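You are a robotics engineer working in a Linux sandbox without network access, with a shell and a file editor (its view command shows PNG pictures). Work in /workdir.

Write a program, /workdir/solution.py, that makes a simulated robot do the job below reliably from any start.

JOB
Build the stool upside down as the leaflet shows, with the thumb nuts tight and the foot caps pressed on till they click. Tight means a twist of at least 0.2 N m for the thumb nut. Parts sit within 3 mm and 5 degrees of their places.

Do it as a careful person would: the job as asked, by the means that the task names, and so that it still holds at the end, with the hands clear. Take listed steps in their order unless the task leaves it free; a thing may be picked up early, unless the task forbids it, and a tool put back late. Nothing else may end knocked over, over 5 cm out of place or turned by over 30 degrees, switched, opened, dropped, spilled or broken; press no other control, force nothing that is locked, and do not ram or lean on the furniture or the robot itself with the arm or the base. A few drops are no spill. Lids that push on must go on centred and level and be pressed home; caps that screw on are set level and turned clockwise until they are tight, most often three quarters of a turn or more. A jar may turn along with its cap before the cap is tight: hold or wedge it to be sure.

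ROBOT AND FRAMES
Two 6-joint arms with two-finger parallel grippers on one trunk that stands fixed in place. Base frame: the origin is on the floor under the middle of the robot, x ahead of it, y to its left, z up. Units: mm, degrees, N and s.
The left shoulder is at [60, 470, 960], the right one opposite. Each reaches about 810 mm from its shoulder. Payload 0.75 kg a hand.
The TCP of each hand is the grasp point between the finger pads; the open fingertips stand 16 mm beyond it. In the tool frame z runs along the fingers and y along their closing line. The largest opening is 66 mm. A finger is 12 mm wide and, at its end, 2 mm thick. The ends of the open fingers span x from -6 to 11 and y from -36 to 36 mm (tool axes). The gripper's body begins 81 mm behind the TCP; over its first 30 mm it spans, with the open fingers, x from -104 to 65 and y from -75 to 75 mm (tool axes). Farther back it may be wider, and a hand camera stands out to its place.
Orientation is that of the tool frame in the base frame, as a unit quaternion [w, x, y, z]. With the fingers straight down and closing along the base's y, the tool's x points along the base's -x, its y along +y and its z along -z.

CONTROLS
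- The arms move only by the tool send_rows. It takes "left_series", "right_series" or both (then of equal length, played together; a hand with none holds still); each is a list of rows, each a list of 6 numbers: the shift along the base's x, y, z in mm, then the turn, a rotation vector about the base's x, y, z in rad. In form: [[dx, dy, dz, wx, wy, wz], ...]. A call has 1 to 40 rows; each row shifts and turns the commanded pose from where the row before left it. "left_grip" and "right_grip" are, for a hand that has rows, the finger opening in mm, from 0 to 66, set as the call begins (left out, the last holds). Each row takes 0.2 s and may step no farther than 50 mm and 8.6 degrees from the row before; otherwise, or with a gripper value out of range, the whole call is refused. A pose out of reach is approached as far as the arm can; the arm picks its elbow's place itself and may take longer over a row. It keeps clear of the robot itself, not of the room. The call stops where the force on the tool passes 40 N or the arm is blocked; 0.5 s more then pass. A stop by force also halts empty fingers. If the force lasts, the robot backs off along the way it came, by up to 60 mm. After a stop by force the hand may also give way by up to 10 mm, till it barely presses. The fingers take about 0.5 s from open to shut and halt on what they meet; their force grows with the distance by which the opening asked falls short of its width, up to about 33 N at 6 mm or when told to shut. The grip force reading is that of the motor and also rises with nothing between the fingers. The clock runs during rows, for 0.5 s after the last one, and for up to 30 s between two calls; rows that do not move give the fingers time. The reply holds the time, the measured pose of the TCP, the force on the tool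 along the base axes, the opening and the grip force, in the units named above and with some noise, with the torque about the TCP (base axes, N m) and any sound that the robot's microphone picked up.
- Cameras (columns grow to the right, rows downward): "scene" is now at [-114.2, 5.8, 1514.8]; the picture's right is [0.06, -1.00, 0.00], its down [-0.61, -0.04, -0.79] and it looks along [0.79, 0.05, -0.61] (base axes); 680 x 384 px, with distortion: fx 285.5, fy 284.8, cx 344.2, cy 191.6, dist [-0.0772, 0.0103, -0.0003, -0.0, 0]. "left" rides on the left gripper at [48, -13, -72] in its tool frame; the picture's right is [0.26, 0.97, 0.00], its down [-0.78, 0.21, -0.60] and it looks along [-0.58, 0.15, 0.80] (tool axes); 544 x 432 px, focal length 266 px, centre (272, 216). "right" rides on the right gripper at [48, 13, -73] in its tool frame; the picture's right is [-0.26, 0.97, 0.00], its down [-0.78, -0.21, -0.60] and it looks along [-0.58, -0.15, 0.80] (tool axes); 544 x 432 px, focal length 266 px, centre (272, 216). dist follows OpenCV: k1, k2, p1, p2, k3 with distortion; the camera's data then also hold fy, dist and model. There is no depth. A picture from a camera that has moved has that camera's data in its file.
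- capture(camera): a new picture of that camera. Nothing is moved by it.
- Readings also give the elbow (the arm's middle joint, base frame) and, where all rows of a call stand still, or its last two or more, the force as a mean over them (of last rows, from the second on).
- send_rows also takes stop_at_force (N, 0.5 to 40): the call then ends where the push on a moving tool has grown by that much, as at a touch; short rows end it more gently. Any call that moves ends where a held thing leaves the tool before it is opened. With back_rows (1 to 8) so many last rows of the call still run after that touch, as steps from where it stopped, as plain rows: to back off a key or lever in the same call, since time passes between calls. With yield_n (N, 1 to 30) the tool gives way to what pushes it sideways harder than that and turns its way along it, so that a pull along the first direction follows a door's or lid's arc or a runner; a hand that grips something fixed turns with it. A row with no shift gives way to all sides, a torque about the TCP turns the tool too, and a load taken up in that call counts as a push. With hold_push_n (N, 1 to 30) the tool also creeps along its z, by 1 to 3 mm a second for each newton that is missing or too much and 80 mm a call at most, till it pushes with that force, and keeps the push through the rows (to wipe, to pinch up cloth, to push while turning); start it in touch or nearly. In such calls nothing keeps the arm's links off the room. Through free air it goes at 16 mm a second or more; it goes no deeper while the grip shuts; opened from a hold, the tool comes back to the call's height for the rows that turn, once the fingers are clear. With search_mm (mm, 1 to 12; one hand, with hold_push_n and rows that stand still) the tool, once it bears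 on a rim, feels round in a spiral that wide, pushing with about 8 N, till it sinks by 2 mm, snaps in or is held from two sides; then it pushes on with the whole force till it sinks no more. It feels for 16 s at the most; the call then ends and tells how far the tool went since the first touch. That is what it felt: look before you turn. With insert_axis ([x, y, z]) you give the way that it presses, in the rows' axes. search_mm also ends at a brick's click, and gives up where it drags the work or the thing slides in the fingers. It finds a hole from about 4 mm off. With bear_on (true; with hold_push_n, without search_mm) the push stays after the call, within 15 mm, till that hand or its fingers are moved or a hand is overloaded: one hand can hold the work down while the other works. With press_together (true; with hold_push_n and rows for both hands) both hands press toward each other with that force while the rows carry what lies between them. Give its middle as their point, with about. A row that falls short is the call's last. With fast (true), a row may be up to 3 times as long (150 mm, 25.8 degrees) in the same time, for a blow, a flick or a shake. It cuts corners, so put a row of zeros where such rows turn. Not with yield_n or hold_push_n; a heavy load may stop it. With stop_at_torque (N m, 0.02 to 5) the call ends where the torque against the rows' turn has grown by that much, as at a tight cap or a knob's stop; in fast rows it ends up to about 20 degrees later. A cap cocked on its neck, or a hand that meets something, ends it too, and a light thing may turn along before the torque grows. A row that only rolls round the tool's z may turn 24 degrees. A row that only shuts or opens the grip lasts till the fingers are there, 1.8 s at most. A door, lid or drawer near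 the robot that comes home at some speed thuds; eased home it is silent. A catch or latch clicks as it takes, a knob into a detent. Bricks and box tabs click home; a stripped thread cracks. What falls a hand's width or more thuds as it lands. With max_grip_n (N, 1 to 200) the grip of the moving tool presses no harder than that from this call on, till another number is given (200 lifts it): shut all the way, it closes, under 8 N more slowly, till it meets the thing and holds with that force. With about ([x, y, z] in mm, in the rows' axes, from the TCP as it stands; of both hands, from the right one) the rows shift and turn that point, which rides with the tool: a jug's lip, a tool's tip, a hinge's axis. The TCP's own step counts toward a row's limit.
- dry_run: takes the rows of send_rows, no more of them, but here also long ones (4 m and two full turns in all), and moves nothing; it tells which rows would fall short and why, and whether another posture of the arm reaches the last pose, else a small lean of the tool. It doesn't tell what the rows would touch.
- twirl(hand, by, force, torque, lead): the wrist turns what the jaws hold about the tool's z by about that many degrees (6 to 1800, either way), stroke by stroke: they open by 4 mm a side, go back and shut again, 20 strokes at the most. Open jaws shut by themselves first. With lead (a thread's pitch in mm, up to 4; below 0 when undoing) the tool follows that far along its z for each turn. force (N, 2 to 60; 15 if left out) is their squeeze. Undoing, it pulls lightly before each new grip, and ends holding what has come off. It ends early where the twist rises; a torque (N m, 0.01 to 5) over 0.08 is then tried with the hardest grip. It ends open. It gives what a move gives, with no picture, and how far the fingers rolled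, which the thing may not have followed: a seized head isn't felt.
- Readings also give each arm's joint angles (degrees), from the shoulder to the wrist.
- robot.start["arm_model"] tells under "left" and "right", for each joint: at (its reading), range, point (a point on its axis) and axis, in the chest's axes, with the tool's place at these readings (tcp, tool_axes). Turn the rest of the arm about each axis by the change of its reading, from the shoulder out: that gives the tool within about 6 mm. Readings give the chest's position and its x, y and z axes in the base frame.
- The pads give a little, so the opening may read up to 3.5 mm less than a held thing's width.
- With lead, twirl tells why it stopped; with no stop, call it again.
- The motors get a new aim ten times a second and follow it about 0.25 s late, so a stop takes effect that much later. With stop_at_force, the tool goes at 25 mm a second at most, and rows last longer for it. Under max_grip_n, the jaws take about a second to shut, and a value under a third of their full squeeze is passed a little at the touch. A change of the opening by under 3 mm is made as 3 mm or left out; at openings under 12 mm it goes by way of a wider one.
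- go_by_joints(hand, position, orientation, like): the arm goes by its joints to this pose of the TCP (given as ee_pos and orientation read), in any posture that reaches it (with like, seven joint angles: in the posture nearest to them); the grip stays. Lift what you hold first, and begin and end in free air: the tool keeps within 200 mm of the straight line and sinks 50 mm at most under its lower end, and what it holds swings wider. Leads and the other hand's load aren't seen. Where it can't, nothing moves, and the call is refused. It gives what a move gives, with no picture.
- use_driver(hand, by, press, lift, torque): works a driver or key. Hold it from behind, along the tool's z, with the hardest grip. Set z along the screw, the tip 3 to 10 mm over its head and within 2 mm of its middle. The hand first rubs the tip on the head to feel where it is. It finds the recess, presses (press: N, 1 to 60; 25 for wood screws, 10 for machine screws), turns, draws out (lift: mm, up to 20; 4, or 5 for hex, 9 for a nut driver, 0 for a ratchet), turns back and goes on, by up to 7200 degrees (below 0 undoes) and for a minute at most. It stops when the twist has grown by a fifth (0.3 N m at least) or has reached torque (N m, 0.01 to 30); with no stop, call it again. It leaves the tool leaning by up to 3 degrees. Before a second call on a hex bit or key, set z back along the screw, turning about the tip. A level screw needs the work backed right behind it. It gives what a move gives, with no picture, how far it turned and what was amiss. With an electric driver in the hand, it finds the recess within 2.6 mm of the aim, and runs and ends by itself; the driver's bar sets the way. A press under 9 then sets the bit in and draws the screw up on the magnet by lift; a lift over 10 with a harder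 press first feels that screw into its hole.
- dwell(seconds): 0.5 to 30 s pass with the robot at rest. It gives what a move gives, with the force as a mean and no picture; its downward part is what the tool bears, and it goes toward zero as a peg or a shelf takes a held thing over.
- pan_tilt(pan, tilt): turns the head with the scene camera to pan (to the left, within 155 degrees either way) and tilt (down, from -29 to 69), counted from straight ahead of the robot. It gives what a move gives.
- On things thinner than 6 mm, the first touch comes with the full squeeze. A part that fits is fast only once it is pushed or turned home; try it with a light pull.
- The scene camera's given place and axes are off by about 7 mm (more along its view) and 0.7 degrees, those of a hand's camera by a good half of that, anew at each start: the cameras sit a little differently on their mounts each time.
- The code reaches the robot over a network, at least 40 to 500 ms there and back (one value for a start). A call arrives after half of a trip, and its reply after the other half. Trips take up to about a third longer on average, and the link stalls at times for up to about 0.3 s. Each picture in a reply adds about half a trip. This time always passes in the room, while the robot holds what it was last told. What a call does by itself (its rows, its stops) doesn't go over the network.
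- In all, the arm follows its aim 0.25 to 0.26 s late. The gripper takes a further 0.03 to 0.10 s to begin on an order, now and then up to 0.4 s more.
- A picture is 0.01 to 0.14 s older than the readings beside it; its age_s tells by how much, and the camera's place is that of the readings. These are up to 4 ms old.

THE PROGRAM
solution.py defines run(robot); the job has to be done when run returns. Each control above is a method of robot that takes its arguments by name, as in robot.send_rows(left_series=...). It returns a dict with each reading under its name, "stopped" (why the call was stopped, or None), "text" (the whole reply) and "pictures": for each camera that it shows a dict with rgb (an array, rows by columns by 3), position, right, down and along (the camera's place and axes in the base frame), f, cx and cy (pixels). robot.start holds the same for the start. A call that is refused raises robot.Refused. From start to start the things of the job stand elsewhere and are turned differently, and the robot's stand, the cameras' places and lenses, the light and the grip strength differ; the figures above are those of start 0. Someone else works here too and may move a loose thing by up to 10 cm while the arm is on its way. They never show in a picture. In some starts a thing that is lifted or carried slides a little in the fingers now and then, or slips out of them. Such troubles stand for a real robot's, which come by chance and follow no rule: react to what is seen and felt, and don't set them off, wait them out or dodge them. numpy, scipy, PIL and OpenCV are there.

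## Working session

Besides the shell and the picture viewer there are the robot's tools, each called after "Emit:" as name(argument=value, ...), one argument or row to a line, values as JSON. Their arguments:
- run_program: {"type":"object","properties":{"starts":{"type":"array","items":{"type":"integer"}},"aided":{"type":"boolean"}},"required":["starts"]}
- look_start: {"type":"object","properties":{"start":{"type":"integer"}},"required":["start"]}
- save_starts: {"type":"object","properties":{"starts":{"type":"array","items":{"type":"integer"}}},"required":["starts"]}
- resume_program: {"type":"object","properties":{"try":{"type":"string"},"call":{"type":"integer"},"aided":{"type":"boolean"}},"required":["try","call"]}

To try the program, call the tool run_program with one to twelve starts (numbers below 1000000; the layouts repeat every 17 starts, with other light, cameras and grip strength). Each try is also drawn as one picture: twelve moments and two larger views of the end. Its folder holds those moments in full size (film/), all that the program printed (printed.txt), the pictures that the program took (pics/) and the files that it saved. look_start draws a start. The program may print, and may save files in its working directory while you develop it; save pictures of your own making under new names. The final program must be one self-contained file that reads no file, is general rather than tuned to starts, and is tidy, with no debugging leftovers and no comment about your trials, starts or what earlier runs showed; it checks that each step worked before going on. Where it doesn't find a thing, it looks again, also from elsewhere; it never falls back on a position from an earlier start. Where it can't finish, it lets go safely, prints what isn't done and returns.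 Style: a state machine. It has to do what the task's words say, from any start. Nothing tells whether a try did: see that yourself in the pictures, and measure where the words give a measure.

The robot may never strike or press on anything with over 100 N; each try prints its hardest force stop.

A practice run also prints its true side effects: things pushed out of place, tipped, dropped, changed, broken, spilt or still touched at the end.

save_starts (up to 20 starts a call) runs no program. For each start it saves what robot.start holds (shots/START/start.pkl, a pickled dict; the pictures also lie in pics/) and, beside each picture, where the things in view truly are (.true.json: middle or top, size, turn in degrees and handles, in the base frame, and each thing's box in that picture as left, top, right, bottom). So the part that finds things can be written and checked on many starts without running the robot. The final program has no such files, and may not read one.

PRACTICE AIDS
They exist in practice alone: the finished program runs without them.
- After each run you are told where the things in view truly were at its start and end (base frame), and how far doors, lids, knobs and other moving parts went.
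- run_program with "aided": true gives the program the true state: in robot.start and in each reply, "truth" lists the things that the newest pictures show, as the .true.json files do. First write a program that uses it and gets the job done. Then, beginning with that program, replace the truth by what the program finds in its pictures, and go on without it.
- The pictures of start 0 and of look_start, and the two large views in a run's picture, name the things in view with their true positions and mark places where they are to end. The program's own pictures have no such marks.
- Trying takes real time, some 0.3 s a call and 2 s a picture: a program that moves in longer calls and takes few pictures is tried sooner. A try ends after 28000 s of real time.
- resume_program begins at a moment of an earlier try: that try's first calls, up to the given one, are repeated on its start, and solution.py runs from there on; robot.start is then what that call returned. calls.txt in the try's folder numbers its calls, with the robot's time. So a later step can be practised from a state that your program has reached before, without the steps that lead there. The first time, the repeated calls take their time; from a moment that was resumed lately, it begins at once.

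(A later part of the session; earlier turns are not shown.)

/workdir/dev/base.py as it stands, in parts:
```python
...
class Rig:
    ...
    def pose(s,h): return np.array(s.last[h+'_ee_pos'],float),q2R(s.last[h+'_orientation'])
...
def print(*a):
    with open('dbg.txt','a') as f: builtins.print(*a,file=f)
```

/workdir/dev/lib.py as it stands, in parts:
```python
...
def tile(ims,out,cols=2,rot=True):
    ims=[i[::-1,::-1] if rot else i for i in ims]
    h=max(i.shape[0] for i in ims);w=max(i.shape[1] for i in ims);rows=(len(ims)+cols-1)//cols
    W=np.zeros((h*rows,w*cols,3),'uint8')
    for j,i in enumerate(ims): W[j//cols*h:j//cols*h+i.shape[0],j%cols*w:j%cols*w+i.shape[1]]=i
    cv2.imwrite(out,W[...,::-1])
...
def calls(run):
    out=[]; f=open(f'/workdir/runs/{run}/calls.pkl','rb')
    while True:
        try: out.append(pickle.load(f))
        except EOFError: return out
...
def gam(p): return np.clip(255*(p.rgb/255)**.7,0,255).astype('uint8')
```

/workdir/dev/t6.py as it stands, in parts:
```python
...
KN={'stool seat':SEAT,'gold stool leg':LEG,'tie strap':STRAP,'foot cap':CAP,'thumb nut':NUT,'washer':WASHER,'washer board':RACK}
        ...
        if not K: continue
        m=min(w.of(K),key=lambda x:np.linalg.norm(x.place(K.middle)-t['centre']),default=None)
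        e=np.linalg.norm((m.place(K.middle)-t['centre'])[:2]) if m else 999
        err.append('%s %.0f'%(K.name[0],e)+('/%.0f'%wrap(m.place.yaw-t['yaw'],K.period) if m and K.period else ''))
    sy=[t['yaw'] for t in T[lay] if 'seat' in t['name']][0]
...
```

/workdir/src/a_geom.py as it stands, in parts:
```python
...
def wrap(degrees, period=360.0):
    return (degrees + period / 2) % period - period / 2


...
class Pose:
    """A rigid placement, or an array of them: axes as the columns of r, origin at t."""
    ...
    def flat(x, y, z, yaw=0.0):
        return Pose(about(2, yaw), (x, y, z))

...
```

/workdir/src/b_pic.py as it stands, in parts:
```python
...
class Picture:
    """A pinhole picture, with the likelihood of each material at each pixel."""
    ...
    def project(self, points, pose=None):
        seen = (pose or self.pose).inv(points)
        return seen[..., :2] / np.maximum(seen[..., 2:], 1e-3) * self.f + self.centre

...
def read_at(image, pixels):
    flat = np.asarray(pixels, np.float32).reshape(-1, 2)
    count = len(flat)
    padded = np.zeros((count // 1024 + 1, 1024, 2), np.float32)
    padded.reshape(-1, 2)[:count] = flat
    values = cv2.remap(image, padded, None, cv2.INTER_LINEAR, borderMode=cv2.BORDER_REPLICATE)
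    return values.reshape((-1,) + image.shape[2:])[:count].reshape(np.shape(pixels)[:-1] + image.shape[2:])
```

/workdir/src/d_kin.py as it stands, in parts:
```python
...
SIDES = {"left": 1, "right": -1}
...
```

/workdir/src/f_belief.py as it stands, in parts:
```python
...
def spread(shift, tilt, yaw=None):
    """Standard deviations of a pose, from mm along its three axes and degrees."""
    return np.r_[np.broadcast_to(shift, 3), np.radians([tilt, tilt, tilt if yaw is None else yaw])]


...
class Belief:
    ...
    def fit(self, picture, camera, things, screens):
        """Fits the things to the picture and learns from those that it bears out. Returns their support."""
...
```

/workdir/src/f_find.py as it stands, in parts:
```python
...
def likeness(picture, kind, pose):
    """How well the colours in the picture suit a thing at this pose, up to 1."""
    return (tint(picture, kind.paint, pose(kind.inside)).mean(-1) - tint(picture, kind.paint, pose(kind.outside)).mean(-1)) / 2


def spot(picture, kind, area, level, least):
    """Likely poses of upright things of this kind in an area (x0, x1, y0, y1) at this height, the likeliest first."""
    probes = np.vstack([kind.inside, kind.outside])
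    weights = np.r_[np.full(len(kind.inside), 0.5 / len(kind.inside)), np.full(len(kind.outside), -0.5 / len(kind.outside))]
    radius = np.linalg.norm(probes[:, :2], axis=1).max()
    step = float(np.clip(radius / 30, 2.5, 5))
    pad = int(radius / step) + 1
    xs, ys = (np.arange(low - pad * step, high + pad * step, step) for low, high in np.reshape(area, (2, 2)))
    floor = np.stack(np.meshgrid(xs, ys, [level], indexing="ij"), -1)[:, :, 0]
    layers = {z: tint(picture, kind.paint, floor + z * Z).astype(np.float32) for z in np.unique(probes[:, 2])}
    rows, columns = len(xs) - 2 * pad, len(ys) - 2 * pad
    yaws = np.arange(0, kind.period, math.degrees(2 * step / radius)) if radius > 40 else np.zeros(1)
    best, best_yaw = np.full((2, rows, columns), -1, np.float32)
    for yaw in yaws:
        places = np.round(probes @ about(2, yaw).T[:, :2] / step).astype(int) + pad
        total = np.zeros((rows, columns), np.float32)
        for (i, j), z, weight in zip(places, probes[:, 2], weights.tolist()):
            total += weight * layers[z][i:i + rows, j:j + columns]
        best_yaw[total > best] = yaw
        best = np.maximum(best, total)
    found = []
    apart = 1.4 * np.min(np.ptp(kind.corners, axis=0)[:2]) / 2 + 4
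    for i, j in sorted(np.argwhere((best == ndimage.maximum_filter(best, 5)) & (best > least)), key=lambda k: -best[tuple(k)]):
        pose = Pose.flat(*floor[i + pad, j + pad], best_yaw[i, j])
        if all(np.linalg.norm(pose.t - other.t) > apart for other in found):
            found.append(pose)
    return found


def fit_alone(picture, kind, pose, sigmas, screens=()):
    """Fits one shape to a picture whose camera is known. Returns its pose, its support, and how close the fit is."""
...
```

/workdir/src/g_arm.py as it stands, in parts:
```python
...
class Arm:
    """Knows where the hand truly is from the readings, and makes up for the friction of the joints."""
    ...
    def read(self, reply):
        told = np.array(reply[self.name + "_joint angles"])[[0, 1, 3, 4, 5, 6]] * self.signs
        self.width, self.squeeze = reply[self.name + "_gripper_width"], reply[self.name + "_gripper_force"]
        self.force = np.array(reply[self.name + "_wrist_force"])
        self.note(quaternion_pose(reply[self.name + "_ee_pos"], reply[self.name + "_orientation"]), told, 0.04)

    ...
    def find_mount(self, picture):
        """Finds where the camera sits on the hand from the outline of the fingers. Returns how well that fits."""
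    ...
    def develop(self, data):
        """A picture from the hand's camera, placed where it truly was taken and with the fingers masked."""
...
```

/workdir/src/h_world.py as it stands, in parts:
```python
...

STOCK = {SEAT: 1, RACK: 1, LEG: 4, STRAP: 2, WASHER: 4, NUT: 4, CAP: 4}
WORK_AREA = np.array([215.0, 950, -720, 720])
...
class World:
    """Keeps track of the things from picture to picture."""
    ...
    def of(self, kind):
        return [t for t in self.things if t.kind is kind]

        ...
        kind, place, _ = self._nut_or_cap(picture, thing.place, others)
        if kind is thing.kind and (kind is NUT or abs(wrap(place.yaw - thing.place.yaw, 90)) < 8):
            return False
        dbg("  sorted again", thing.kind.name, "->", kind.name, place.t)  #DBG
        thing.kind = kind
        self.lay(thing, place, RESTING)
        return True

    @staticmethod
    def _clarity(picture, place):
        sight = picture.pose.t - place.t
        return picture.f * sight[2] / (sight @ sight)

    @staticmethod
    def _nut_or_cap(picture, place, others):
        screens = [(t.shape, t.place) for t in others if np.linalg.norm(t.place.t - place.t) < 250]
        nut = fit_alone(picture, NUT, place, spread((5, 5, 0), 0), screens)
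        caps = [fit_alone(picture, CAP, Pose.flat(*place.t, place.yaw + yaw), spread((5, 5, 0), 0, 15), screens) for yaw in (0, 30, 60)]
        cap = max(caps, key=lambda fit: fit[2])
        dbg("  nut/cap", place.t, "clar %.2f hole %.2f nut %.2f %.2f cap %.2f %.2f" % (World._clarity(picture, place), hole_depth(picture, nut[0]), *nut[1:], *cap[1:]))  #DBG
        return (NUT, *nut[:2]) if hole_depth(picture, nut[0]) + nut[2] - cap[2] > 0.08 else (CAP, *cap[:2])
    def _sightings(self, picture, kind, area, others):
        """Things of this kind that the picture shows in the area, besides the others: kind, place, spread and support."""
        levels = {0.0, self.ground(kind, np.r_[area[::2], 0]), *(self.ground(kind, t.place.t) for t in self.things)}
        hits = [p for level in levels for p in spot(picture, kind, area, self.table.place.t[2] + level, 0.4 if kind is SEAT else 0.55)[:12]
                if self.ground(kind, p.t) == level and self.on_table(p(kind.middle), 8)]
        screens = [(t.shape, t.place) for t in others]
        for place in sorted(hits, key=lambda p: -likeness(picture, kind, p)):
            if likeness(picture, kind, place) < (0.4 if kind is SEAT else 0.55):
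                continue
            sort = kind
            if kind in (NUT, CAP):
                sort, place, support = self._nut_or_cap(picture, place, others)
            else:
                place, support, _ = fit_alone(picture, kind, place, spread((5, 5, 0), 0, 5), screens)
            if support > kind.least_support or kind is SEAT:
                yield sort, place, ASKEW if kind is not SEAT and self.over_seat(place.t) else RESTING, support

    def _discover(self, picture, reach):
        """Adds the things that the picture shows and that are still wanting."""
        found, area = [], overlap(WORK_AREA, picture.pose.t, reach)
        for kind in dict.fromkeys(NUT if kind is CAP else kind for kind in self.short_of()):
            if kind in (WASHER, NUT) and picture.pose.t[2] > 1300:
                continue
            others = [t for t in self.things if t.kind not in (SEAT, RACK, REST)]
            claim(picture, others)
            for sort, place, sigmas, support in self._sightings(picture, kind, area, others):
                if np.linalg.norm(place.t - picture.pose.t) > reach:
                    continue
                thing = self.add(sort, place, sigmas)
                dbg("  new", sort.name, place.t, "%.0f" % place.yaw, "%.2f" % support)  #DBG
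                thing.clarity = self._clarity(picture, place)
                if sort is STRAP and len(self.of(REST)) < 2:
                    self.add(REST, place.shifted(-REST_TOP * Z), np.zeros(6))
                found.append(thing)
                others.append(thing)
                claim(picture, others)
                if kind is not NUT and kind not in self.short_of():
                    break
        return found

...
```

View /workdir/v/top0.png

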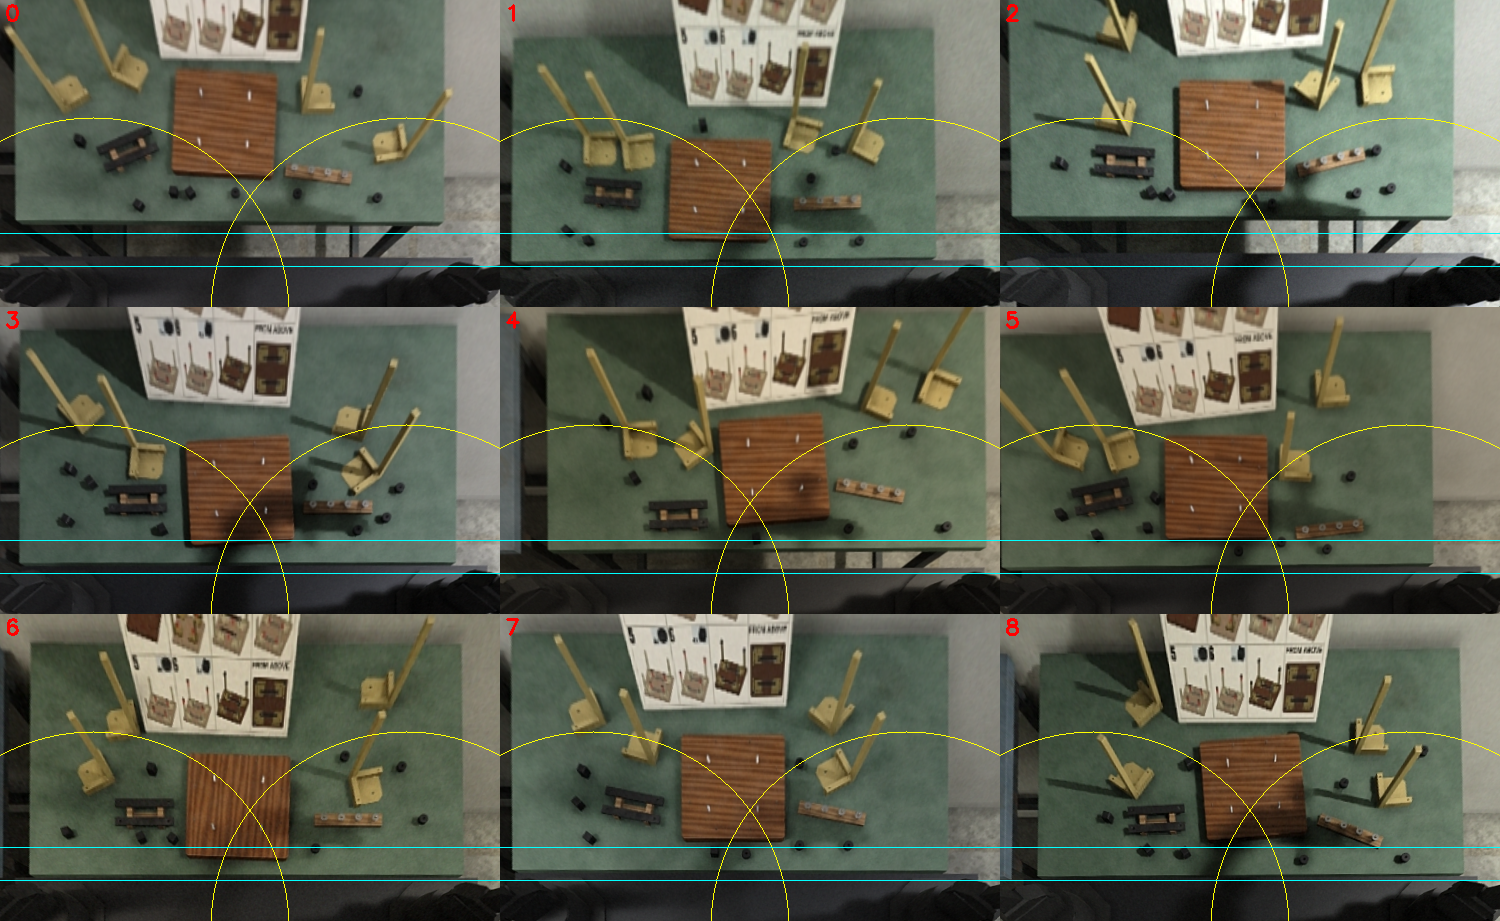

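```bash
cd /workdir; python3 dev/t6.py 2>&1 | cut -c1-220
```

```text
       sorted again cap -> cap [559.14 499.91 741.71]
       found again washer board [ 475.27 -213.33  742.92] -> washer board [ 477.66 -212.88  742.79] 0 0.28205128205128205 0.77 0.70
       found again washer [ 405.01 -388.17  742.79] -> washer [ 406.1  -400.87  742.79] 0 0.13793103448275862 0.18 0.48
102 {'seat': 1, 'wash': 4, 'leg': 4, 'stra': 2, 'nut': 2, 'cap': 6} grain 4.99 ok front 316 y -609.0 715.0 4s
    c 3/2 c 3/3 c 4/1 l 5/-0 l 6/-0 l 6/1 l 7/0 n 241 n 351 n 5 s 5/-0 s 5/0 s 5/0 w 50 w 6 w 6 w 6
       gone cap [294.3  255.81 739.5 ] 0.13043478260869565 0.04
       gone cap [421.45 396.93 739.5 ] 0.18181818181818182 0.11
       found again leg [ 576.97 -113.94  738.83] -> leg [ 645.44 -126.2   738.79] -100 0.18951612903225806 0.53 0.77
       sorted again cap -> cap [ 553.74 -250.68  738.81]
       found again washer [ 272.54 -163.85  739.15] -> washer [ 393.7  -250.23  757.14] 0 0.15151515151515152 0.12 0.97
       found again washer [ 468.48 -172.39  739.14] -> washer [ 392.42 -200.17  757.14] 0 0.2 0.32 0.95
103 {'seat': 1, 'wash': 4, 'leg': 4, 'stra': 2, 'nut': 3, 'cap': 5} grain -3.53 ok front 217 y -550.0 751.0 5s
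    c 3/1 c 4/-4 c 5/3 l 3/-0 l 3/-0 l 4/-0 l 4/-1 n 111 n 169 n 3 n 4 s 2/-0 s 3/0 s 5/-0 w 3 w 3 w 3 w 47
       found again washer [ 393.55 -417.53  740.79] -> washer [ 386.61 -418.31  740.79] 0 0.14705882352941177 0.22 0.45
       found again washer [ 506.99 -375.25  740.79] -> washer [ 502.63 -375.32  740.79] 0 0.09375 0.31 0.49
       found again seat [542.12  39.49 740.66] -> seat [542.49  26.58 740.65] 0 0.2864321608040201 0.62 0.59
       found again leg [ 630.16 -211.7   740.65] -> leg [ 633.01 -222.82  740.65] -0 0.13541666666666666 0.58 0.64
       found again cap [356.17 -17.7  740.65] -> cap [356.98 -31.65 740.65] 3 0.11764705882352941 0.64 0.50
       found again washer [ 488.18 -319.55  758.63] -> washer [ 492.22 -332.52  758.65] 0 0.30303030303030304 -0.02 1.00
       found again washer [ 476.27 -270.16  758.6 ] -> washer [ 479.96 -283.08  758.65] 0 0.3939393939393939 -0.00 1.00
       found again washer [ 502.36 -375.16  740.65] -> washer [ 508.11 -396.44  740.65] 0 0.125 -0.12 0.46
       found again nut [345.62 -70.45 740.65] -> nut [348.45 -83.2  740.65] 0 0.1935483870967742 0.37 0.74
       found again washer [ 386.48 -417.36  741.18] -> washer [ 398.28 -444.12  741.18] 0 0.06896551724137931 -0.03 0.50
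       found again nut [ 373.91 -316.87  741.18] -> nut [ 378.86 -331.93  741.18] 0 0.23333333333333334 0.09 0.76
104 {'seat': 1, 'wash': 4, 'leg': 4, 'stra': 2, 'nut': 3, 'cap': 5} grain 5.45 ok front 299 y -612.0 701.0 5s
    c 8/-1 c 8/-2 c 8/3 l 10/-1 l 14/0 l 19/-1 l 27/-1 n 137 n 21 n 25 n 80 s 24/-1 s 7/-0 s 8/-1 w 121 w 25 w 25 w 71
       found again leg [517.69 395.39 742.46] -> leg [585.93 435.18 742.45] -109 0.10695187165775401 0.57 0.75
       gone cap [434.94 416.91 743.52] 0.2 0.11
       gone cap [363.42 264.91 743.51] 0.2692307692307692 0.18
       gone washer [289.14 -95.62 742.12] 0.21212121212121213 0.13
107 {'seat': 1, 'wash': 3, 'leg': 4, 'stra': 2, 'nut': 4, 'cap': 6} grain -4.22 ok front 208 y -550.0 779.0 5s
    c 6/-1 c 6/-1 l 14/-15 l 6/-0 l 6/-0 l 7/-0 n 4 n 6 n 7 s 6/-0 s 6/0 s 7/0 w 5 w 53 w 6 w 6
       gone washer [282.85 187.83 739.23] 0.12121212121212122 -0.07
       found again cap [275.87 221.47 739.22] -> cap [279.61 206.44 739.22] -1 0.08108108108108109 0.14 0.85
       gone cap [580.7  164.8  739.23] 0.17391304347826086 0.03
       found again washer [ 497.42 -266.49  738.52] -> washer [ 492.6  -265.12  738.52] 0 0.0967741935483871 0.27 0.45
       found again washer [ 599.22 -512.78  738.52] -> washer [ 594.78 -512.62  738.52] 0 0.16129032258064516 0.32 0.50
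       found again washer [ 493.46 -265.58  739.05] -> washer [ 494.61 -274.17  739.05] 0 0.12121212121212122 0.19 0.49
110 {'seat': 1, 'wash': 4, 'leg': 4, 'stra': 2, 'nut': 3, 'cap': 4} grain -4.22 ok front 206 y -619.0 674.0 4s
    c 18/-1 c 18/1 c 19/1 c 20/3 l 15/0 l 17/0 l 20/-1 l 20/0 n 138 n 16 n 212 n 347 s 17/1 s 19/-0 s 19/-0 w 115 w 15 w 15/0 w 45 w 94
       gone washer [297.76 172.24 739.1 ] 0.06060606060606061 -0.17
       gone washer [320.45 439.99 739.1 ] 0.03571428571428571 0.17
       found again leg [ 472.97 -298.76  738.63] -> leg [ 552.59 -325.72  738.63] 105 0.25806451612903225 0.62 0.34
       found again washer [ 296.23 -147.44  738.63] -> washer [ 286.2  -233.86  738.63] 0 0.2631578947368421 -0.03 0.44
       found again washer [ 453.76 -407.44  738.63] -> washer [ 447.78 -407.58  738.63] 0 0.23529411764705882 0.26 0.44
       found again washer [284.75  11.32 738.59] -> washer [285.41  21.84 738.59] 0 0.25 0.23 0.46
       found again washer [ 283.87 -234.76  738.59] -> washer [ 357.35 -318.88  756.59] 0 0.2727272727272727 0.22 1.00
       found again washer [ 352.42 -374.58  756.62] -> washer [ 352.43 -368.45  756.59] 0 0.36666666666666664 0.01 0.89
       found again washer [ 446.61 -409.57  738.59] -> washer [ 452.27 -416.28  738.59] 0 0.2857142857142857 0.32 0.59
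112 {'seat': 1, 'wash': 4, 'leg': 4, 'stra': 2, 'nut': 4, 'cap': 4} grain 4.53 ok front 226 y -654.0 659.0 4s
    c 5/7 c 8/3 l 11/10 l 7/0 l 7/1 l 9/-0 n 151 n 153 n 9 s 7/-0 s 7/0 s 8/0 w 10 w 10 w 48 w 98
       found again washer [ 493.19 -482.49  741.99] -> washer [ 489.7  -481.98  741.99] 0 0.24242424242424243 0.49 0.45
       found again nut [ 590.77 -469.17  742.71] -> nut [ 584.59 -467.22  742.69] 0 0.15151515151515152 0.86 0.79
       found again nut [ 540.68 -444.57  742.7 ] -> nut [ 536.37 -443.7   742.69] 0 0.16666666666666666 0.98 0.86
       found again washer [ 330.53 -426.55  742.21] -> washer [ 406.97 -298.06  760.21] 0 0.1724137931034483 0.28 1.00
       found again washer [ 488.38 -482.75  742.21] -> washer [ 493.36 -496.43  742.21] 0 0.1111111111111111 0.23 0.63
115 {'seat': 1, 'wash': 4, 'leg': 4, 'stra': 2, 'nut': 4, 'cap': 4} grain -4.73 ok front 276 y -692.0 623.0 4s
    c 10/2 c 11/0 l 10/-0 l 11/12 l 12/-0 l 14/0 n 12 n 13 n 77 s 10/1 s 10/1 s 12/0 w 12 w 12 w 12 w 48
       found again leg [522.62 599.46 741.02] -> leg [578.24 648.38 741.02] -91 0.22164948453608246 0.90 0.45
       gone washer [284.48 288.87 740.36] 0.09375 -0.01
       found again washer [ 451.04 -364.24  739.91] -> washer [ 446.86 -360.66  739.91] 0 0.15151515151515152 0.35 0.45
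       found again washer board [ 403.22 -194.62  739.8 ] -> washer board [ 398.65 -192.8   739.79] 0 0.08860759493670886 0.91 1.00
       gone washer [ 602.12 -100.25  739.79] 0.23333333333333334 -0.10
       sorted again cap -> cap [ 645.52 -182.82  739.8 ]
       found again washer [ 287.61 -125.05  739.88] -> washer [ 398.36 -218.96  757.87] 0 0.09090909090909091 0.13 1.00
       found again washer [ 449.26 -367.84  739.87] -> washer [ 398.51 -268.95  757.87] 0 0.1724137931034483 0.24 1.00
118 {'seat': 1, 'wash': 4, 'leg': 4, 'stra': 2, 'nut': 3, 'cap': 5} grain -3.56 ok front 216 y -534.0 772.0 5s
    c 7/7 c 8/-0 c 8/-3 c 9/1 l 7/-0 l 7/1 l 8/-0 l 8/0 n 114 n 12 n 7 n 7 s 7/0 s 7/0 s 8/-0 w 6 w 6 w 6 w 6 w 7/1
```

```bash
cd /workdir; cat > dev/t7.py <<'E'
exec(open('/workdir/dev/lib.py').read())
def dbg(*a): pass
T=pickle.load(open('dev/truth.pkl','rb'))
ims=[]
for s in (102,103,104,107,110,112,115,118):
    run='023_start%d'%s; start=pickle.load(open(f'runs/{run}/start.pkl','rb'))
    w=World(); arms={n:Arm(n,start,w.belief) for n in SIDES}
    for a in arms.values(): a.find_mount(Picture(start['pictures'][a.name]))
    k=0
    for _,n,kw,r in calls(run):
        if n!='capture':
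            for a in arms.values(): a.read(r)
            continue
        if kw['camera']=='right' and s in (102,104,110,112):
            p=arms['right'].develop(r['pictures']['right']); k+=1
            if k in (1,3,4): ims.append(gam(p))
tile(ims,'v/a.png',3,rot=False)
im=cv2.imread('v/a.png'); cv2.imwrite('v/a.png',cv2.resize(im,None,fx=.85,fy=.85,interpolation=cv2.INTER_AREA))
E
python3 dev/t7.py
```

```text
(no output)
```

View /workdir/v/a.png

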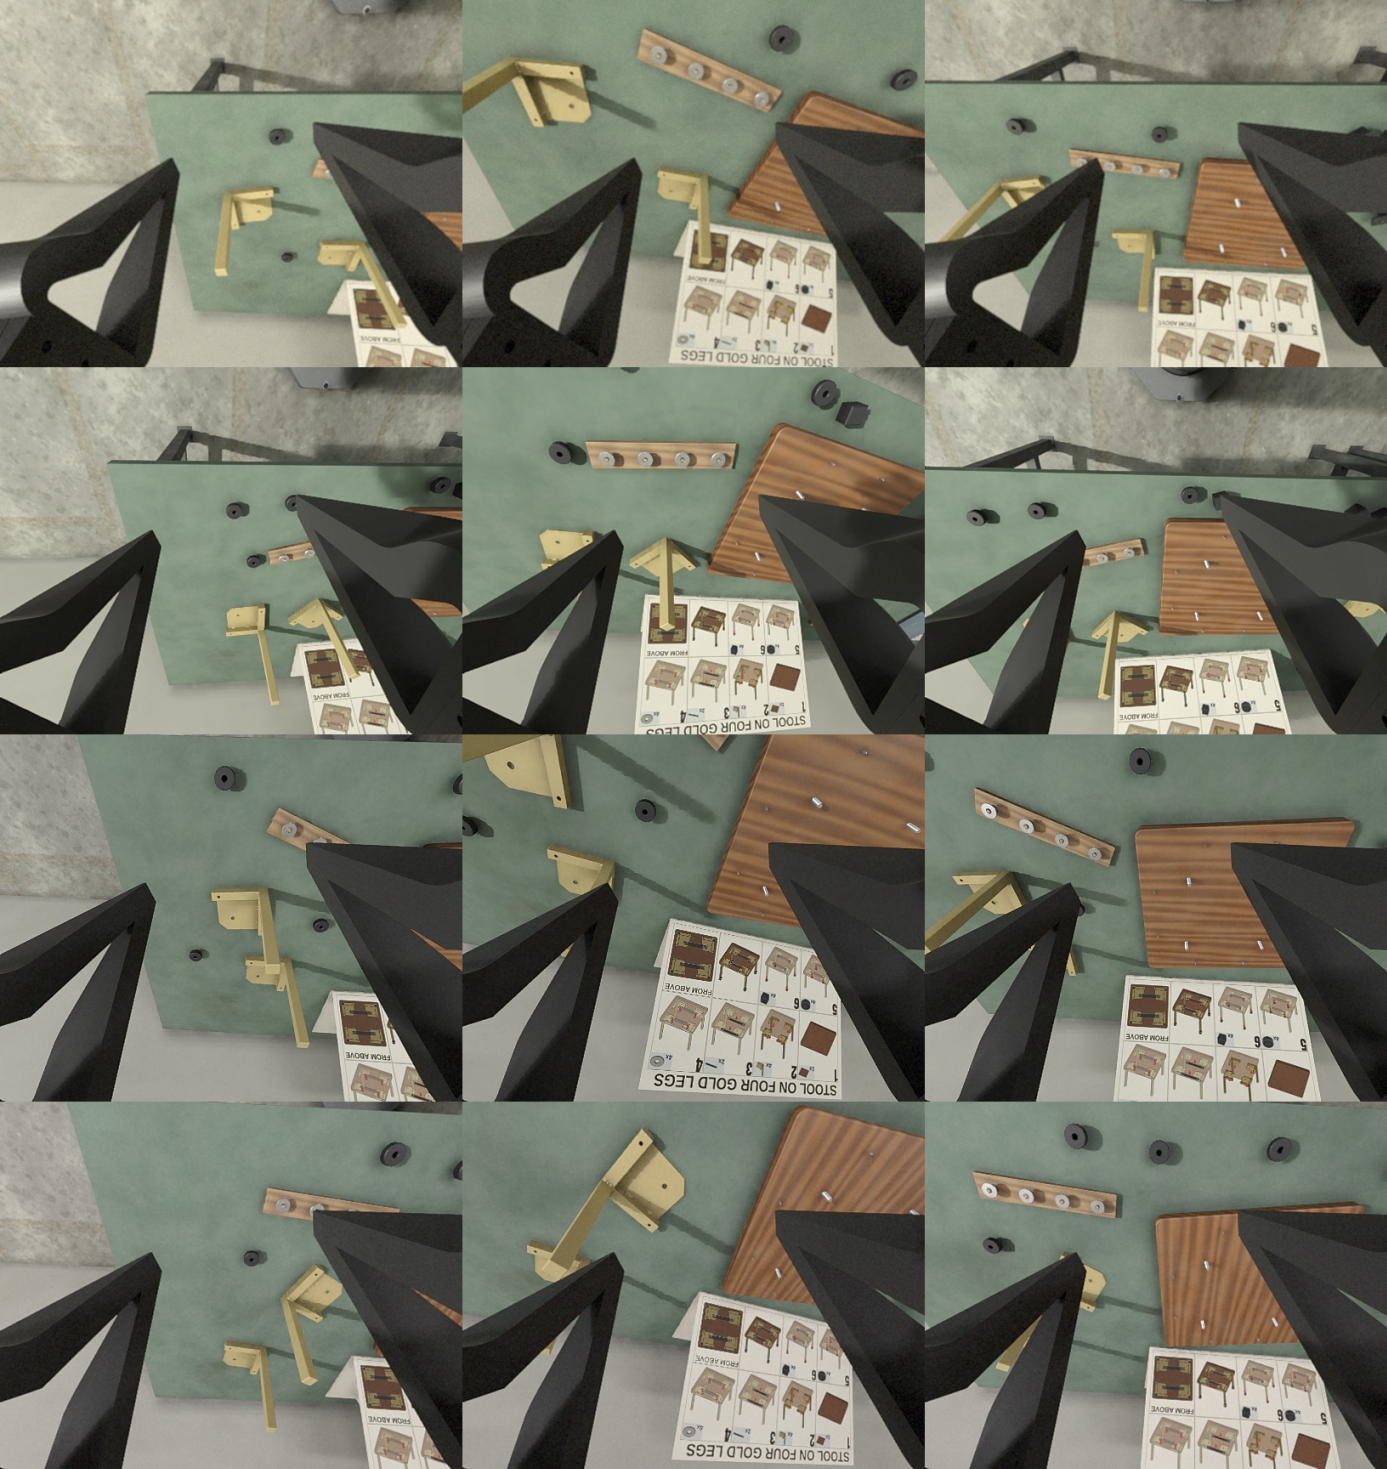

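```bash
cd /workdir; python3 - <<'E'
import re
p='src/f_find.py'; s=open(p).read()
s=s.replace('''def spot(picture''','''def shine(picture, kind, pose):
    """How much lighter than its surroundings a thing at this pose is, as a logarithm."""
    inside, outside = (np.median(read_at(picture.grey, picture.project(pose(points)))) for points in (kind.inside, kind.outside))
    return math.log(inside / outside)


def spot(picture''')
open(p,'w').write(s)
p='src/h_world.py'; s=open(p).read()
s=s.replace("STOCK = {SEAT: 1, RACK: 1, LEG: 4, STRAP: 2, WASHER: 4, NUT: 4, CAP: 4}","STOCK = {SEAT: 1, RACK: 1, LEG: 4, STRAP: 2, NUT: 4, CAP: 4, WASHER: 4}")
s=s.replace('''            else:
                place, support, _ = fit_alone(picture, kind, place, spread((5, 5, 0), 0, 5), screens)
''','''            else:
                starts = [place * Pose.flat(*kind.middle, yaw) * Pose(None, -kind.middle) for yaw in ((0, 90, 180, 270) if kind is LEG else (0,))]
                place, support, _ = max((fit_alone(picture, kind, p, spread((5, 5, 0), 0, 8), screens) for p in starts), key=lambda fit: fit[2])
            dbg("  sighting", sort.name, place.t, "sup %.2f like %.2f shine %.2f" % (support, likeness(picture, kind, place), shine(picture, kind, place)))  #DBG
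            if kind is WASHER and shine(picture, kind, place) < -0.25:
                continue
''')
open(p,'w').write(s)
E
python3 dev/t6.py -v 104 110 2>&1 | cut -c1-200 | grep -v "new "
```

```text
       sighting seat [539.94  37.6  740.  ] sup 0.54 like 1.00 shine 0.26
       sighting washer board [ 471.28 -249.24  740.  ] sup 0.56 like 0.75 shine 0.19
       sighting leg [ 628.39 -212.9   740.  ] sup 0.60 like 0.77 shine -0.01
       sighting leg [562.49 347.11 740.  ] sup 0.62 like 0.76 shine 0.24
       sighting leg [ 718.59 -342.57  740.  ] sup 0.73 like 0.75 shine 0.23
       sighting leg [801.52 338.74 740.  ] sup 0.66 like 0.73 shine 0.34
       sighting strap [444.48 349.63 754.  ] sup 0.64 like 0.63 shine -0.35
       sighting strap [496.04 348.04 754.  ] sup 0.66 like 0.70 shine -0.64
scene seat 0.55 washer board 0.59 leg 0.62 leg 0.65 leg 0.70 leg 0.70 strap 0.64 strap 0.65
       bearings 7.5 [ 0.  -0.7 -2.8] True
       nut/cap [470.   533.81 740.86] clar 0.50 hole -0.01 nut 0.49 0.23 cap 0.67 0.33
       sighting cap [468.28 532.32 740.86] sup 0.67 like 0.87 shine -0.81
left seat 0.85 leg 0.74 strap 0.70 strap 0.68 cap 0.65
       nut/cap [469.22 533.05 740.63] clar 0.70 hole -0.02 nut 0.42 0.19 cap 0.80 0.30
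left leg 0.89 leg 0.86 strap 0.78 strap 0.69 cap 0.69
       nut/cap [360.   -20.08 740.82] clar 0.49 hole -0.09 nut 0.21 0.10 cap 0.60 0.27
       sighting cap [356.57 -19.05 740.82] sup 0.60 like 0.84 shine -0.34
left seat 0.61 leg 0.71 strap 0.61 strap 0.78 cap 0.80
       nut/cap [377.5  222.99 740.58] clar 0.61 hole 0.01 nut 0.37 0.19 cap 0.78 0.39
       sighting cap [378.37 223.5  740.58] sup 0.78 like 0.99 shine -0.65
       nut/cap [385.   275.49 740.58] clar 0.55 hole -0.01 nut 0.52 0.16 cap 0.74 0.38
       sighting cap [385.   274.11 740.58] sup 0.74 like 0.99 shine -0.65
left seat 0.74 strap 0.68 strap 0.31 cap 0.72 cap 0.77
       bearings 7.5 [3.5 2.1 0. ] True
       nut/cap [345.   -70.   740.48] clar 0.33 hole 0.83 nut 0.68 0.47 cap 0.30 0.13
       sighting nut [346.78 -70.64 740.48] sup 0.68 like 0.99 shine -0.45
       nut/cap [ 497.5  -375.    740.48] clar 0.45 hole 0.56 nut 0.79 0.41 cap 0.28 0.15
       sighting nut [ 497.   -377.26  740.48] sup 0.79 like 0.99 shine -0.84
       nut/cap [ 387.5  -417.5   740.48] clar 0.61 hole 1.03 nut 0.76 0.37 cap 0.47 0.19
       sighting nut [ 387.79 -418.37  740.48] sup 0.76 like 0.99 shine -0.78
       nut/cap [ 492.5  -315.    740.48] clar 0.43 hole -0.14 nut 0.24 0.10 cap 0.30 0.12
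       sighting cap [ 490.88 -318.68  740.48] sup 0.30 like 0.51 shine 0.04
       nut/cap [ 372.5  -320.    740.48] clar 0.57 hole -0.09 nut 0.53 0.35 cap 0.38 0.17
       sighting nut [ 378.36 -315.58  740.48] sup 0.53 like 0.48 shine -0.75
       sighting washer [ 476.45 -270.33  758.48] sup 0.78 like 0.65 shine 0.27
right washer board 0.46 leg 0.78 leg 0.78 nut 0.72 nut 0.59 nut 0.71 cap 0.43 nut 0.50 washer 0.82
       nut/cap [ 502.98 -375.64  740.78] clar 0.65 hole 0.39 nut 0.49 0.27 cap 0.38 0.19
       nut/cap [ 387.45 -418.88  740.78] clar 0.77 hole 1.94 nut 0.94 0.62 cap 0.42 0.20
       nut/cap [ 493.46 -316.22  740.76] clar 0.60 hole -0.04 nut 0.30 0.17 cap 0.22 0.10
       sighting cap [ 492.25 -315.05  740.76] sup 0.22 like 0.66 shine -0.01
       found again cap [ 485.96 -321.22  740.76] -> cap [ 492.25 -315.05  740.76] 14 0.18518518518518517 0.29 0.22
right washer board 0.58 leg 0.57 nut 0.28 nut 0.97 cap 0.38 washer 0.90
       nut/cap [348.72 -71.41 740.63] clar 0.59 hole 1.08 nut 0.81 0.48 cap 0.42 0.19
       nut/cap [ 499.64 -376.65  740.63] clar 0.62 hole 1.70 nut 0.78 0.51 cap 0.40 0.17
       sighting nut [ 499.07 -375.8   740.63] sup 0.78 like 0.99 shine -0.66
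       found again nut [ 504.64 -374.15  740.65] -> nut [ 499.07 -375.8   740.63] 0 0.125 0.79 0.78
       nut/cap [ 470.29 -219.75  740.63] clar 0.70 hole 0.07 nut 0.23 0.13 cap 0.25 0.12
       sighting cap [ 472.11 -220.18  740.63] sup 0.25 like 0.51 shine 0.11
       found again cap [ 490.29 -317.25  740.63] -> cap [ 472.11 -220.18  740.63] -16 0.17857142857142858 0.38 0.25
       sighting washer [ 490.51 -318.39  758.63] sup 1.00 like 0.87 shine 0.30
       sighting washer [ 455.26 -172.46  758.63] sup 0.98 like 0.87 shine 0.20
right seat 0.74 washer board 0.59 leg 0.70 leg 0.76 cap 0.40 nut 0.71 nut 0.84 cap 0.26 washer 0.97 washer 0.97 washer 1.00
       nut/cap [ 472.5  -219.9   740.81] clar 0.49 hole -0.31 nut 0.26 0.13 cap 0.27 0.14
       sighting cap [ 472.28 -217.63  740.81] sup 0.27 like 0.54 shine 0.04
       found again cap [ 472.5  -219.9   740.81] -> cap [ 472.28 -217.63  740.81] -5 0.18181818181818182 0.62 0.27
       nut/cap [ 377.82 -318.92  740.81] clar 0.52 hole 1.35 nut 0.73 0.52 cap 0.36 0.17
       sighting nut [ 376.93 -317.64  740.81] sup 0.73 like 0.99 shine -0.54
       found again nut [ 380.32 -313.92  740.81] -> nut [ 376.93 -317.64  740.81] 0 0.16666666666666666 0.80 0.73
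right seat 0.59 washer board 0.39 leg 0.74 cap 0.45 nut 0.78 nut 0.57 cap 0.41 nut 0.83 washer 0.87
104 {'seat': 1, 'wash': 3, 'leg': 4, 'stra': 2, 'nut': 4, 'cap': 5} grain 5.44 ok front 299 y -612.0 701.0 5s
    c 9/-1 c 9/-2 c 9/2 l 10/-1 l 14/0 l 16/-1 l 16/-1 n 11 n 14 n 15 n 15 s 12/-1 s 8/-0 s 9/-1 w 13 w 14 w 14 w 45
       sighting seat [468.68   5.76 740.  ] sup 0.55 like 1.00 shine 0.08
       sighting washer board [ 345.97 -284.08  740.  ] sup 0.75 like 0.68 shine 0.06
       sighting leg [ 581.27 -306.75  740.  ] sup 0.57 like 0.78 shine 0.16
       sighting leg [462.06 362.03 740.  ] sup 0.55 like 0.76 shine 0.37
       sighting leg [ 418.18 -373.45  740.  ] sup 0.55 like 0.75 shine 0.12
       sighting leg [729.37 287.1  740.  ] sup 0.57 like 0.67 shine 0.35
       sighting strap [351.95 292.06 754.  ] sup 0.61 like 0.77 shine -0.38
       sighting strap [407.63 294.47 754.  ] sup 0.66 like 0.76 shine -0.48
scene seat 0.59 washer board 0.76 leg 0.60 leg 0.60 leg 0.55 leg 0.67 strap 0.64 strap 0.67
       bearings 7.5 [ 4.2  2.8 -3.5] True
       nut/cap [392.5  441.48 739.73] clar 0.61 hole -0.01 nut 0.28 0.11 cap 0.72 0.47
       sighting cap [387.69 442.4  739.73] sup 0.72 like 0.96 shine -0.72
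       nut/cap [290.   316.48 739.73] clar 0.62 hole -0.03 nut 0.43 0.19 cap 0.63 0.29
       sighting cap [289.19 317.45 739.73] sup 0.63 like 0.99 shine -0.49
       nut/cap [280.   206.48 739.73] clar 0.49 hole -0.58 nut 0.31 0.15 cap 0.57 0.22
       sighting cap [279.2  207.02 739.73] sup 0.57 like 0.96 shine -0.58
       nut/cap [547.5  198.98 739.73] clar 0.32 hole -0.36 nut 0.53 0.29 cap 0.68 0.41
       sighting cap [548.32 197.33 739.73] sup 0.68 like 0.75 shine -0.50
       nut/cap [577.5  166.48 739.73] clar 0.28 hole 0.08 nut 0.16 0.06 cap 0.43 0.20
       sighting cap [579.73 167.58 739.73] sup 0.43 like 0.71 shine -0.83
       sighting washer [848.69 220.64 739.73] sup 0.15 like 0.58 shine 0.03
left seat 1.00 leg 0.76 strap 0.79 strap 0.78 cap 0.69 cap 0.61 cap 0.58 cap 0.77 cap 0.25
       nut/cap [388.17 441.36 739.73] clar 0.79 hole -0.00 nut 0.28 0.13 cap 0.85 0.42
left leg 0.62 leg 0.79 cap 0.97
       nut/cap [549.5  195.1  738.99] clar 0.58 hole -0.03 nut 0.43 0.18 cap 0.75 0.40
       gone cap [582.96 163.9  739.  ] 0.20689655172413793 0.13
left seat 0.66 leg 0.66 strap 0.90 cap 0.76 cap 0.21
       nut/cap [279.37 206.18 739.33] clar 0.72 hole -0.02 nut 0.31 0.12 cap 0.82 0.54
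left seat 0.68 leg 0.56 strap 0.84 strap 0.85 cap 0.83 cap 0.72 cap 0.83 cap 0.83
       bearings 7.5 [-0.7  2.1  1.4] True
       nut/cap [ 262.5  -452.5   739.16] clar 0.76 hole 1.82 nut 0.79 0.41 cap 0.53 0.24
       sighting nut [ 263.11 -452.5   739.16] sup 0.79 like 0.99 shine -0.60
       nut/cap [ 582.5  -507.5   739.16] clar 0.38 hole 0.45 nut 0.68 0.37 cap 0.48 0.24
       sighting nut [ 583.03 -508.57  739.16] sup 0.68 like 0.98 shine -0.92
       nut/cap [ 487.5  -272.5   739.16] clar 0.45 hole 0.66 nut 0.82 0.45 cap 0.46 0.22
       sighting nut [ 487.16 -272.4   739.16] sup 0.82 like 0.94 shine -0.83
       nut/cap [ 842.5  -187.5   739.16] clar 0.17 hole -0.35 nut 0.34 0.15 cap 0.24 0.16
       sighting cap [ 844.35 -186.68  739.16] sup 0.24 like 0.62 shine 0.72
       sighting washer [ 320.47 -360.88  757.16] sup 0.95 like 1.00 shine 0.20
right washer board 0.98 leg 0.80 leg 0.66 nut 0.86 nut 0.69 nut 0.72 washer 0.94
       nut/cap [ 585.78 -509.07  738.62] clar 0.57 hole 1.09 nut 0.85 0.51 cap 0.43 0.17
       nut/cap [ 488.35 -272.88  738.62] clar 0.61 hole 1.37 nut 0.79 0.40 cap 0.37 0.16
right leg 0.63 nut 0.77 nut 0.78
       nut/cap [ 488.8 -273.   739.1] clar 0.71 hole 1.52 nut 0.77 0.49 cap 0.34 0.17
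right seat 0.66 leg 0.68 leg 0.75 nut 0.73 nut 0.80
       nut/cap [ 257.5  -152.5   738.71] clar 0.76 hole 1.84 nut 0.75 0.40 cap 0.53 0.30
       sighting nut [ 257.73 -152.82  738.71] sup 0.75 like 0.99 shine -0.58
       nut/cap [ 380.   -225.    738.71] clar 0.61 hole 0.17 nut 0.38 0.23 cap 0.29 0.13
       sighting nut [ 377.5  -223.76  738.71] sup 0.38 like 0.53 shine 0.37
       nut/cap [ 342.5  -320.    738.71] clar 0.54 hole 0.12 nut 0.34 0.12 cap 0.17 0.10
       sighting nut [ 341.43 -318.72  738.71] sup 0.34 like 0.67 shine 0.50
       nut/cap [ 362.5  -272.5   738.71] clar 0.58 hole -0.33 nut 0.37 0.15 cap 0.21 0.11
       sighting cap [ 363.14 -271.27  738.71] sup 0.21 like 0.54 shine 0.31
right seat 0.80 washer board 0.52 leg 1.00 leg 0.69 washer 0.93 nut 0.75 nut 0.35 nut 0.37 cap 0.17
110 {'seat': 1, 'wash': 1, 'leg': 4, 'stra': 2, 'nut': 6, 'cap': 5} grain -4.21 ok front 206 y -619.0 674.0 4s
    c 18/-0 c 18/1 c 19/1 c 20/3 l 15/0 l 16/0 l 20/-0 l 20/0 n 13 n 15 n 16 n 16 s 17/1 s 19/-0 s 19/-0 w 14 w 14/0 w 144 w 45 w 94
```

```bash
cd /workdir; python3 - <<'E'
p='src/h_world.py'; s=open(p).read()
s=s.replace('''            if kind is WASHER and shine(picture, kind, place) < -0.25:
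                continue
            if support > kind.least_support or kind is SEAT:
''','''            if kind is SEAT or (support > 0.45 and self._shade_suits(picture, kind, place)):
''')
s=s.replace('''    def _discover(self''','''    @staticmethod
    def _shade_suits(picture, kind, place):
        return {"black": shine(picture, kind, place) < -0.15, "steel": shine(picture, kind, place) > -0.2}.get(kind.paint, True)

    def _discover(self''')
open(p,'w').write(s)
p='dev/t6.py'; s=open(p).read()
s=s.replace("    err=[]\n","""    err=[]
    pairs=[(min((x.place(KN[t['name']].middle)[:2] for x in w.of(KN[t['name']])),key=lambda m:np.linalg.norm(m-t['centre'][:2])),t['centre'][:2]) for t in T[lay] if t['name'] in('gold stool leg','stool seat','tie strap')]
    A,B=np.array(pairs).transpose(1,0,2); H=(A-A.mean(0)).T@(B-B.mean(0)); th=np.degrees(np.arctan2(H[0,1]-H[1,0],H[0,0]+H[1,1]))
    G=Pose.flat(*B.mean(0),0,th)*Pose.flat(*-A.mean(0),0); print('offset',A.mean(0)-B.mean(0),'%.1f'%th,'table z %.1f'%w.table.place.t[2])
""").replace("np.linalg.norm(x.place(K.middle)-t['centre'])","np.linalg.norm(G(x.place(K.middle))-t['centre'])").replace("(m.place(K.middle)-t['centre'])[:2]","(G(m.place(K.middle))-t['centre'])[:2]").replace("wrap(m.place.yaw-t['yaw']","wrap(m.place.yaw+th-t['yaw']")
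open(p,'w').write(s)
E
python3 dev/t6.py 2>&1 | cut -c1-200
```

```text
       found again washer board [ 474.36 -212.8   742.68] -> washer board [ 476.62 -213.42  742.57] 0 0.2597402597402597 0.73 0.71
offset [4.21 0.85] -0.1 table z 742.6
102 {'seat': 1, 'wash': 4, 'leg': 4, 'stra': 2, 'nut': 4, 'cap': 4} grain 4.99 ok front 316 y -609.0 715.0 4s
    c 2/-1 c 2/-3 c 2/1 l 1/-0 l 1/-0 l 2/0 l 2/0 n 1 n 11 n 2 s 1/-0 s 1/0 s 1/0 w 1 w 1 w 1 w 2
       found again washer [ 272.01 -164.46  739.61] -> washer [ 393.54 -250.45  757.61] 0 0.15151515151515152 0.13 0.95
offset [-1.42 -1.78] 0.0 table z 739.6
103 {'seat': 1, 'wash': 4, 'leg': 4, 'stra': 2, 'nut': 4, 'cap': 4} grain -3.52 ok front 217 y -550.0 751.0 4s
    c 1/-7 c 1/1 c 3/3 l 1/-0 l 1/-0 l 2/-0 l 2/-1 n 2 n 2 n 2 n 3 s 1/-0 s 1/0 s 6/-0 w 2 w 2 w 2 w 2
offset [ -5.33 -10.6 ] 0.8 table z 740.8
104 {'seat': 1, 'wash': 4, 'leg': 4, 'stra': 2, 'nut': 4, 'cap': 4} grain 5.43 ok front 299 y -612.0 701.0 4s
    c 1/-0 c 1/3 c 2/-1 l 0/-0 l 1/-0 l 1/0 l 1/1 n 1 n 1 n 1 n 6 s 0/0 s 1/0 s 1/1 w 0 w 1 w 1 w 1
       sorted again nut -> cap [ 486.27 -290.82  742.45]
       found again cap [ 482.72 -288.54  742.9 ] -> nut [ 478.81 -294.66  742.9 ] 0 0.125 0.75 0.87
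offset [-3.83  3.97] 0.2 table z 742.3
107 {'seat': 1, 'wash': 4, 'leg': 4, 'stra': 2, 'nut': 4, 'cap': 3} grain -4.21 ok front 208 y -550.0 779.0 5s
    c 1/-1 c 91/40 l 0/-0 l 1/-0 l 1/-0 l 1/0 n 0 n 2 n 2 s 0/0 s 0/1 s 1/1 w 2 w 2 w 2 w 3
offset [-12.24  12.64] -0.4 table z 738.6
110 {'seat': 1, 'wash': 4, 'leg': 4, 'stra': 2, 'nut': 4, 'cap': 4} grain -4.21 ok front 206 y -619.0 674.0 4s
    c 0/-1 c 0/0 c 1/0 c 1/2 l 0/-0 l 0/-1 l 1/-0 l 1/-0 n 1 n 1 n 1 n 1 s 0/-0 s 0/0 s 1/-1 w 0 w 1 w 1 w 1 w 1/-0
offset [6.69 0.14] 0.0 table z 739.9
112 {'seat': 1, 'wash': 4, 'leg': 4, 'stra': 2, 'nut': 4, 'cap': 4} grain 4.52 ok front 226 y -654.0 659.0 4s
    c 3/-2 c 3/7 l 1/-0 l 1/0 l 1/0 l 1/1 n 0 n 1 n 2 s 0/0 s 1/-0 s 1/-0 w 1 w 1 w 1 w 2
       found again nut [ 590.74 -469.72  742.14] -> nut [ 584.23 -467.71  742.11] 0 0.18181818181818182 0.82 0.81
offset [8.31 7.28] -0.2 table z 741.9
115 {'seat': 1, 'wash': 4, 'leg': 4, 'stra': 2, 'nut': 4, 'cap': 3} grain -4.72 ok front 276 y -692.0 623.0 4s
    c 1/-0 c 1/0 l 0/-1 l 1/-0 l 2/-0 l 2/12 n 3 n 3 n 6 s 0/0 s 0/0 s 0/0 w 1 w 1 w 2 w 2
       found again washer board [ 403.21 -194.95  739.65] -> washer board [ 398.65 -193.01  739.64] 0 0.08860759493670886 0.91 1.00
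offset [-1.38  7.09] -0.1 table z 739.5
118 {'seat': 1, 'wash': 4, 'leg': 4, 'stra': 2, 'nut': 4, 'cap': 4} grain -3.56 ok front 216 y -534.0 772.0 4s
    c 1/-0 c 1/-1 c 1/-2 c 2/1 l 1/-0 l 1/-0 l 1/-1 l 1/1 n 1 n 1 n 1 n 6 s 0/-0 s 1/-0 s 1/-0 w 0/0 w 1 w 1 w 1 w 2
```

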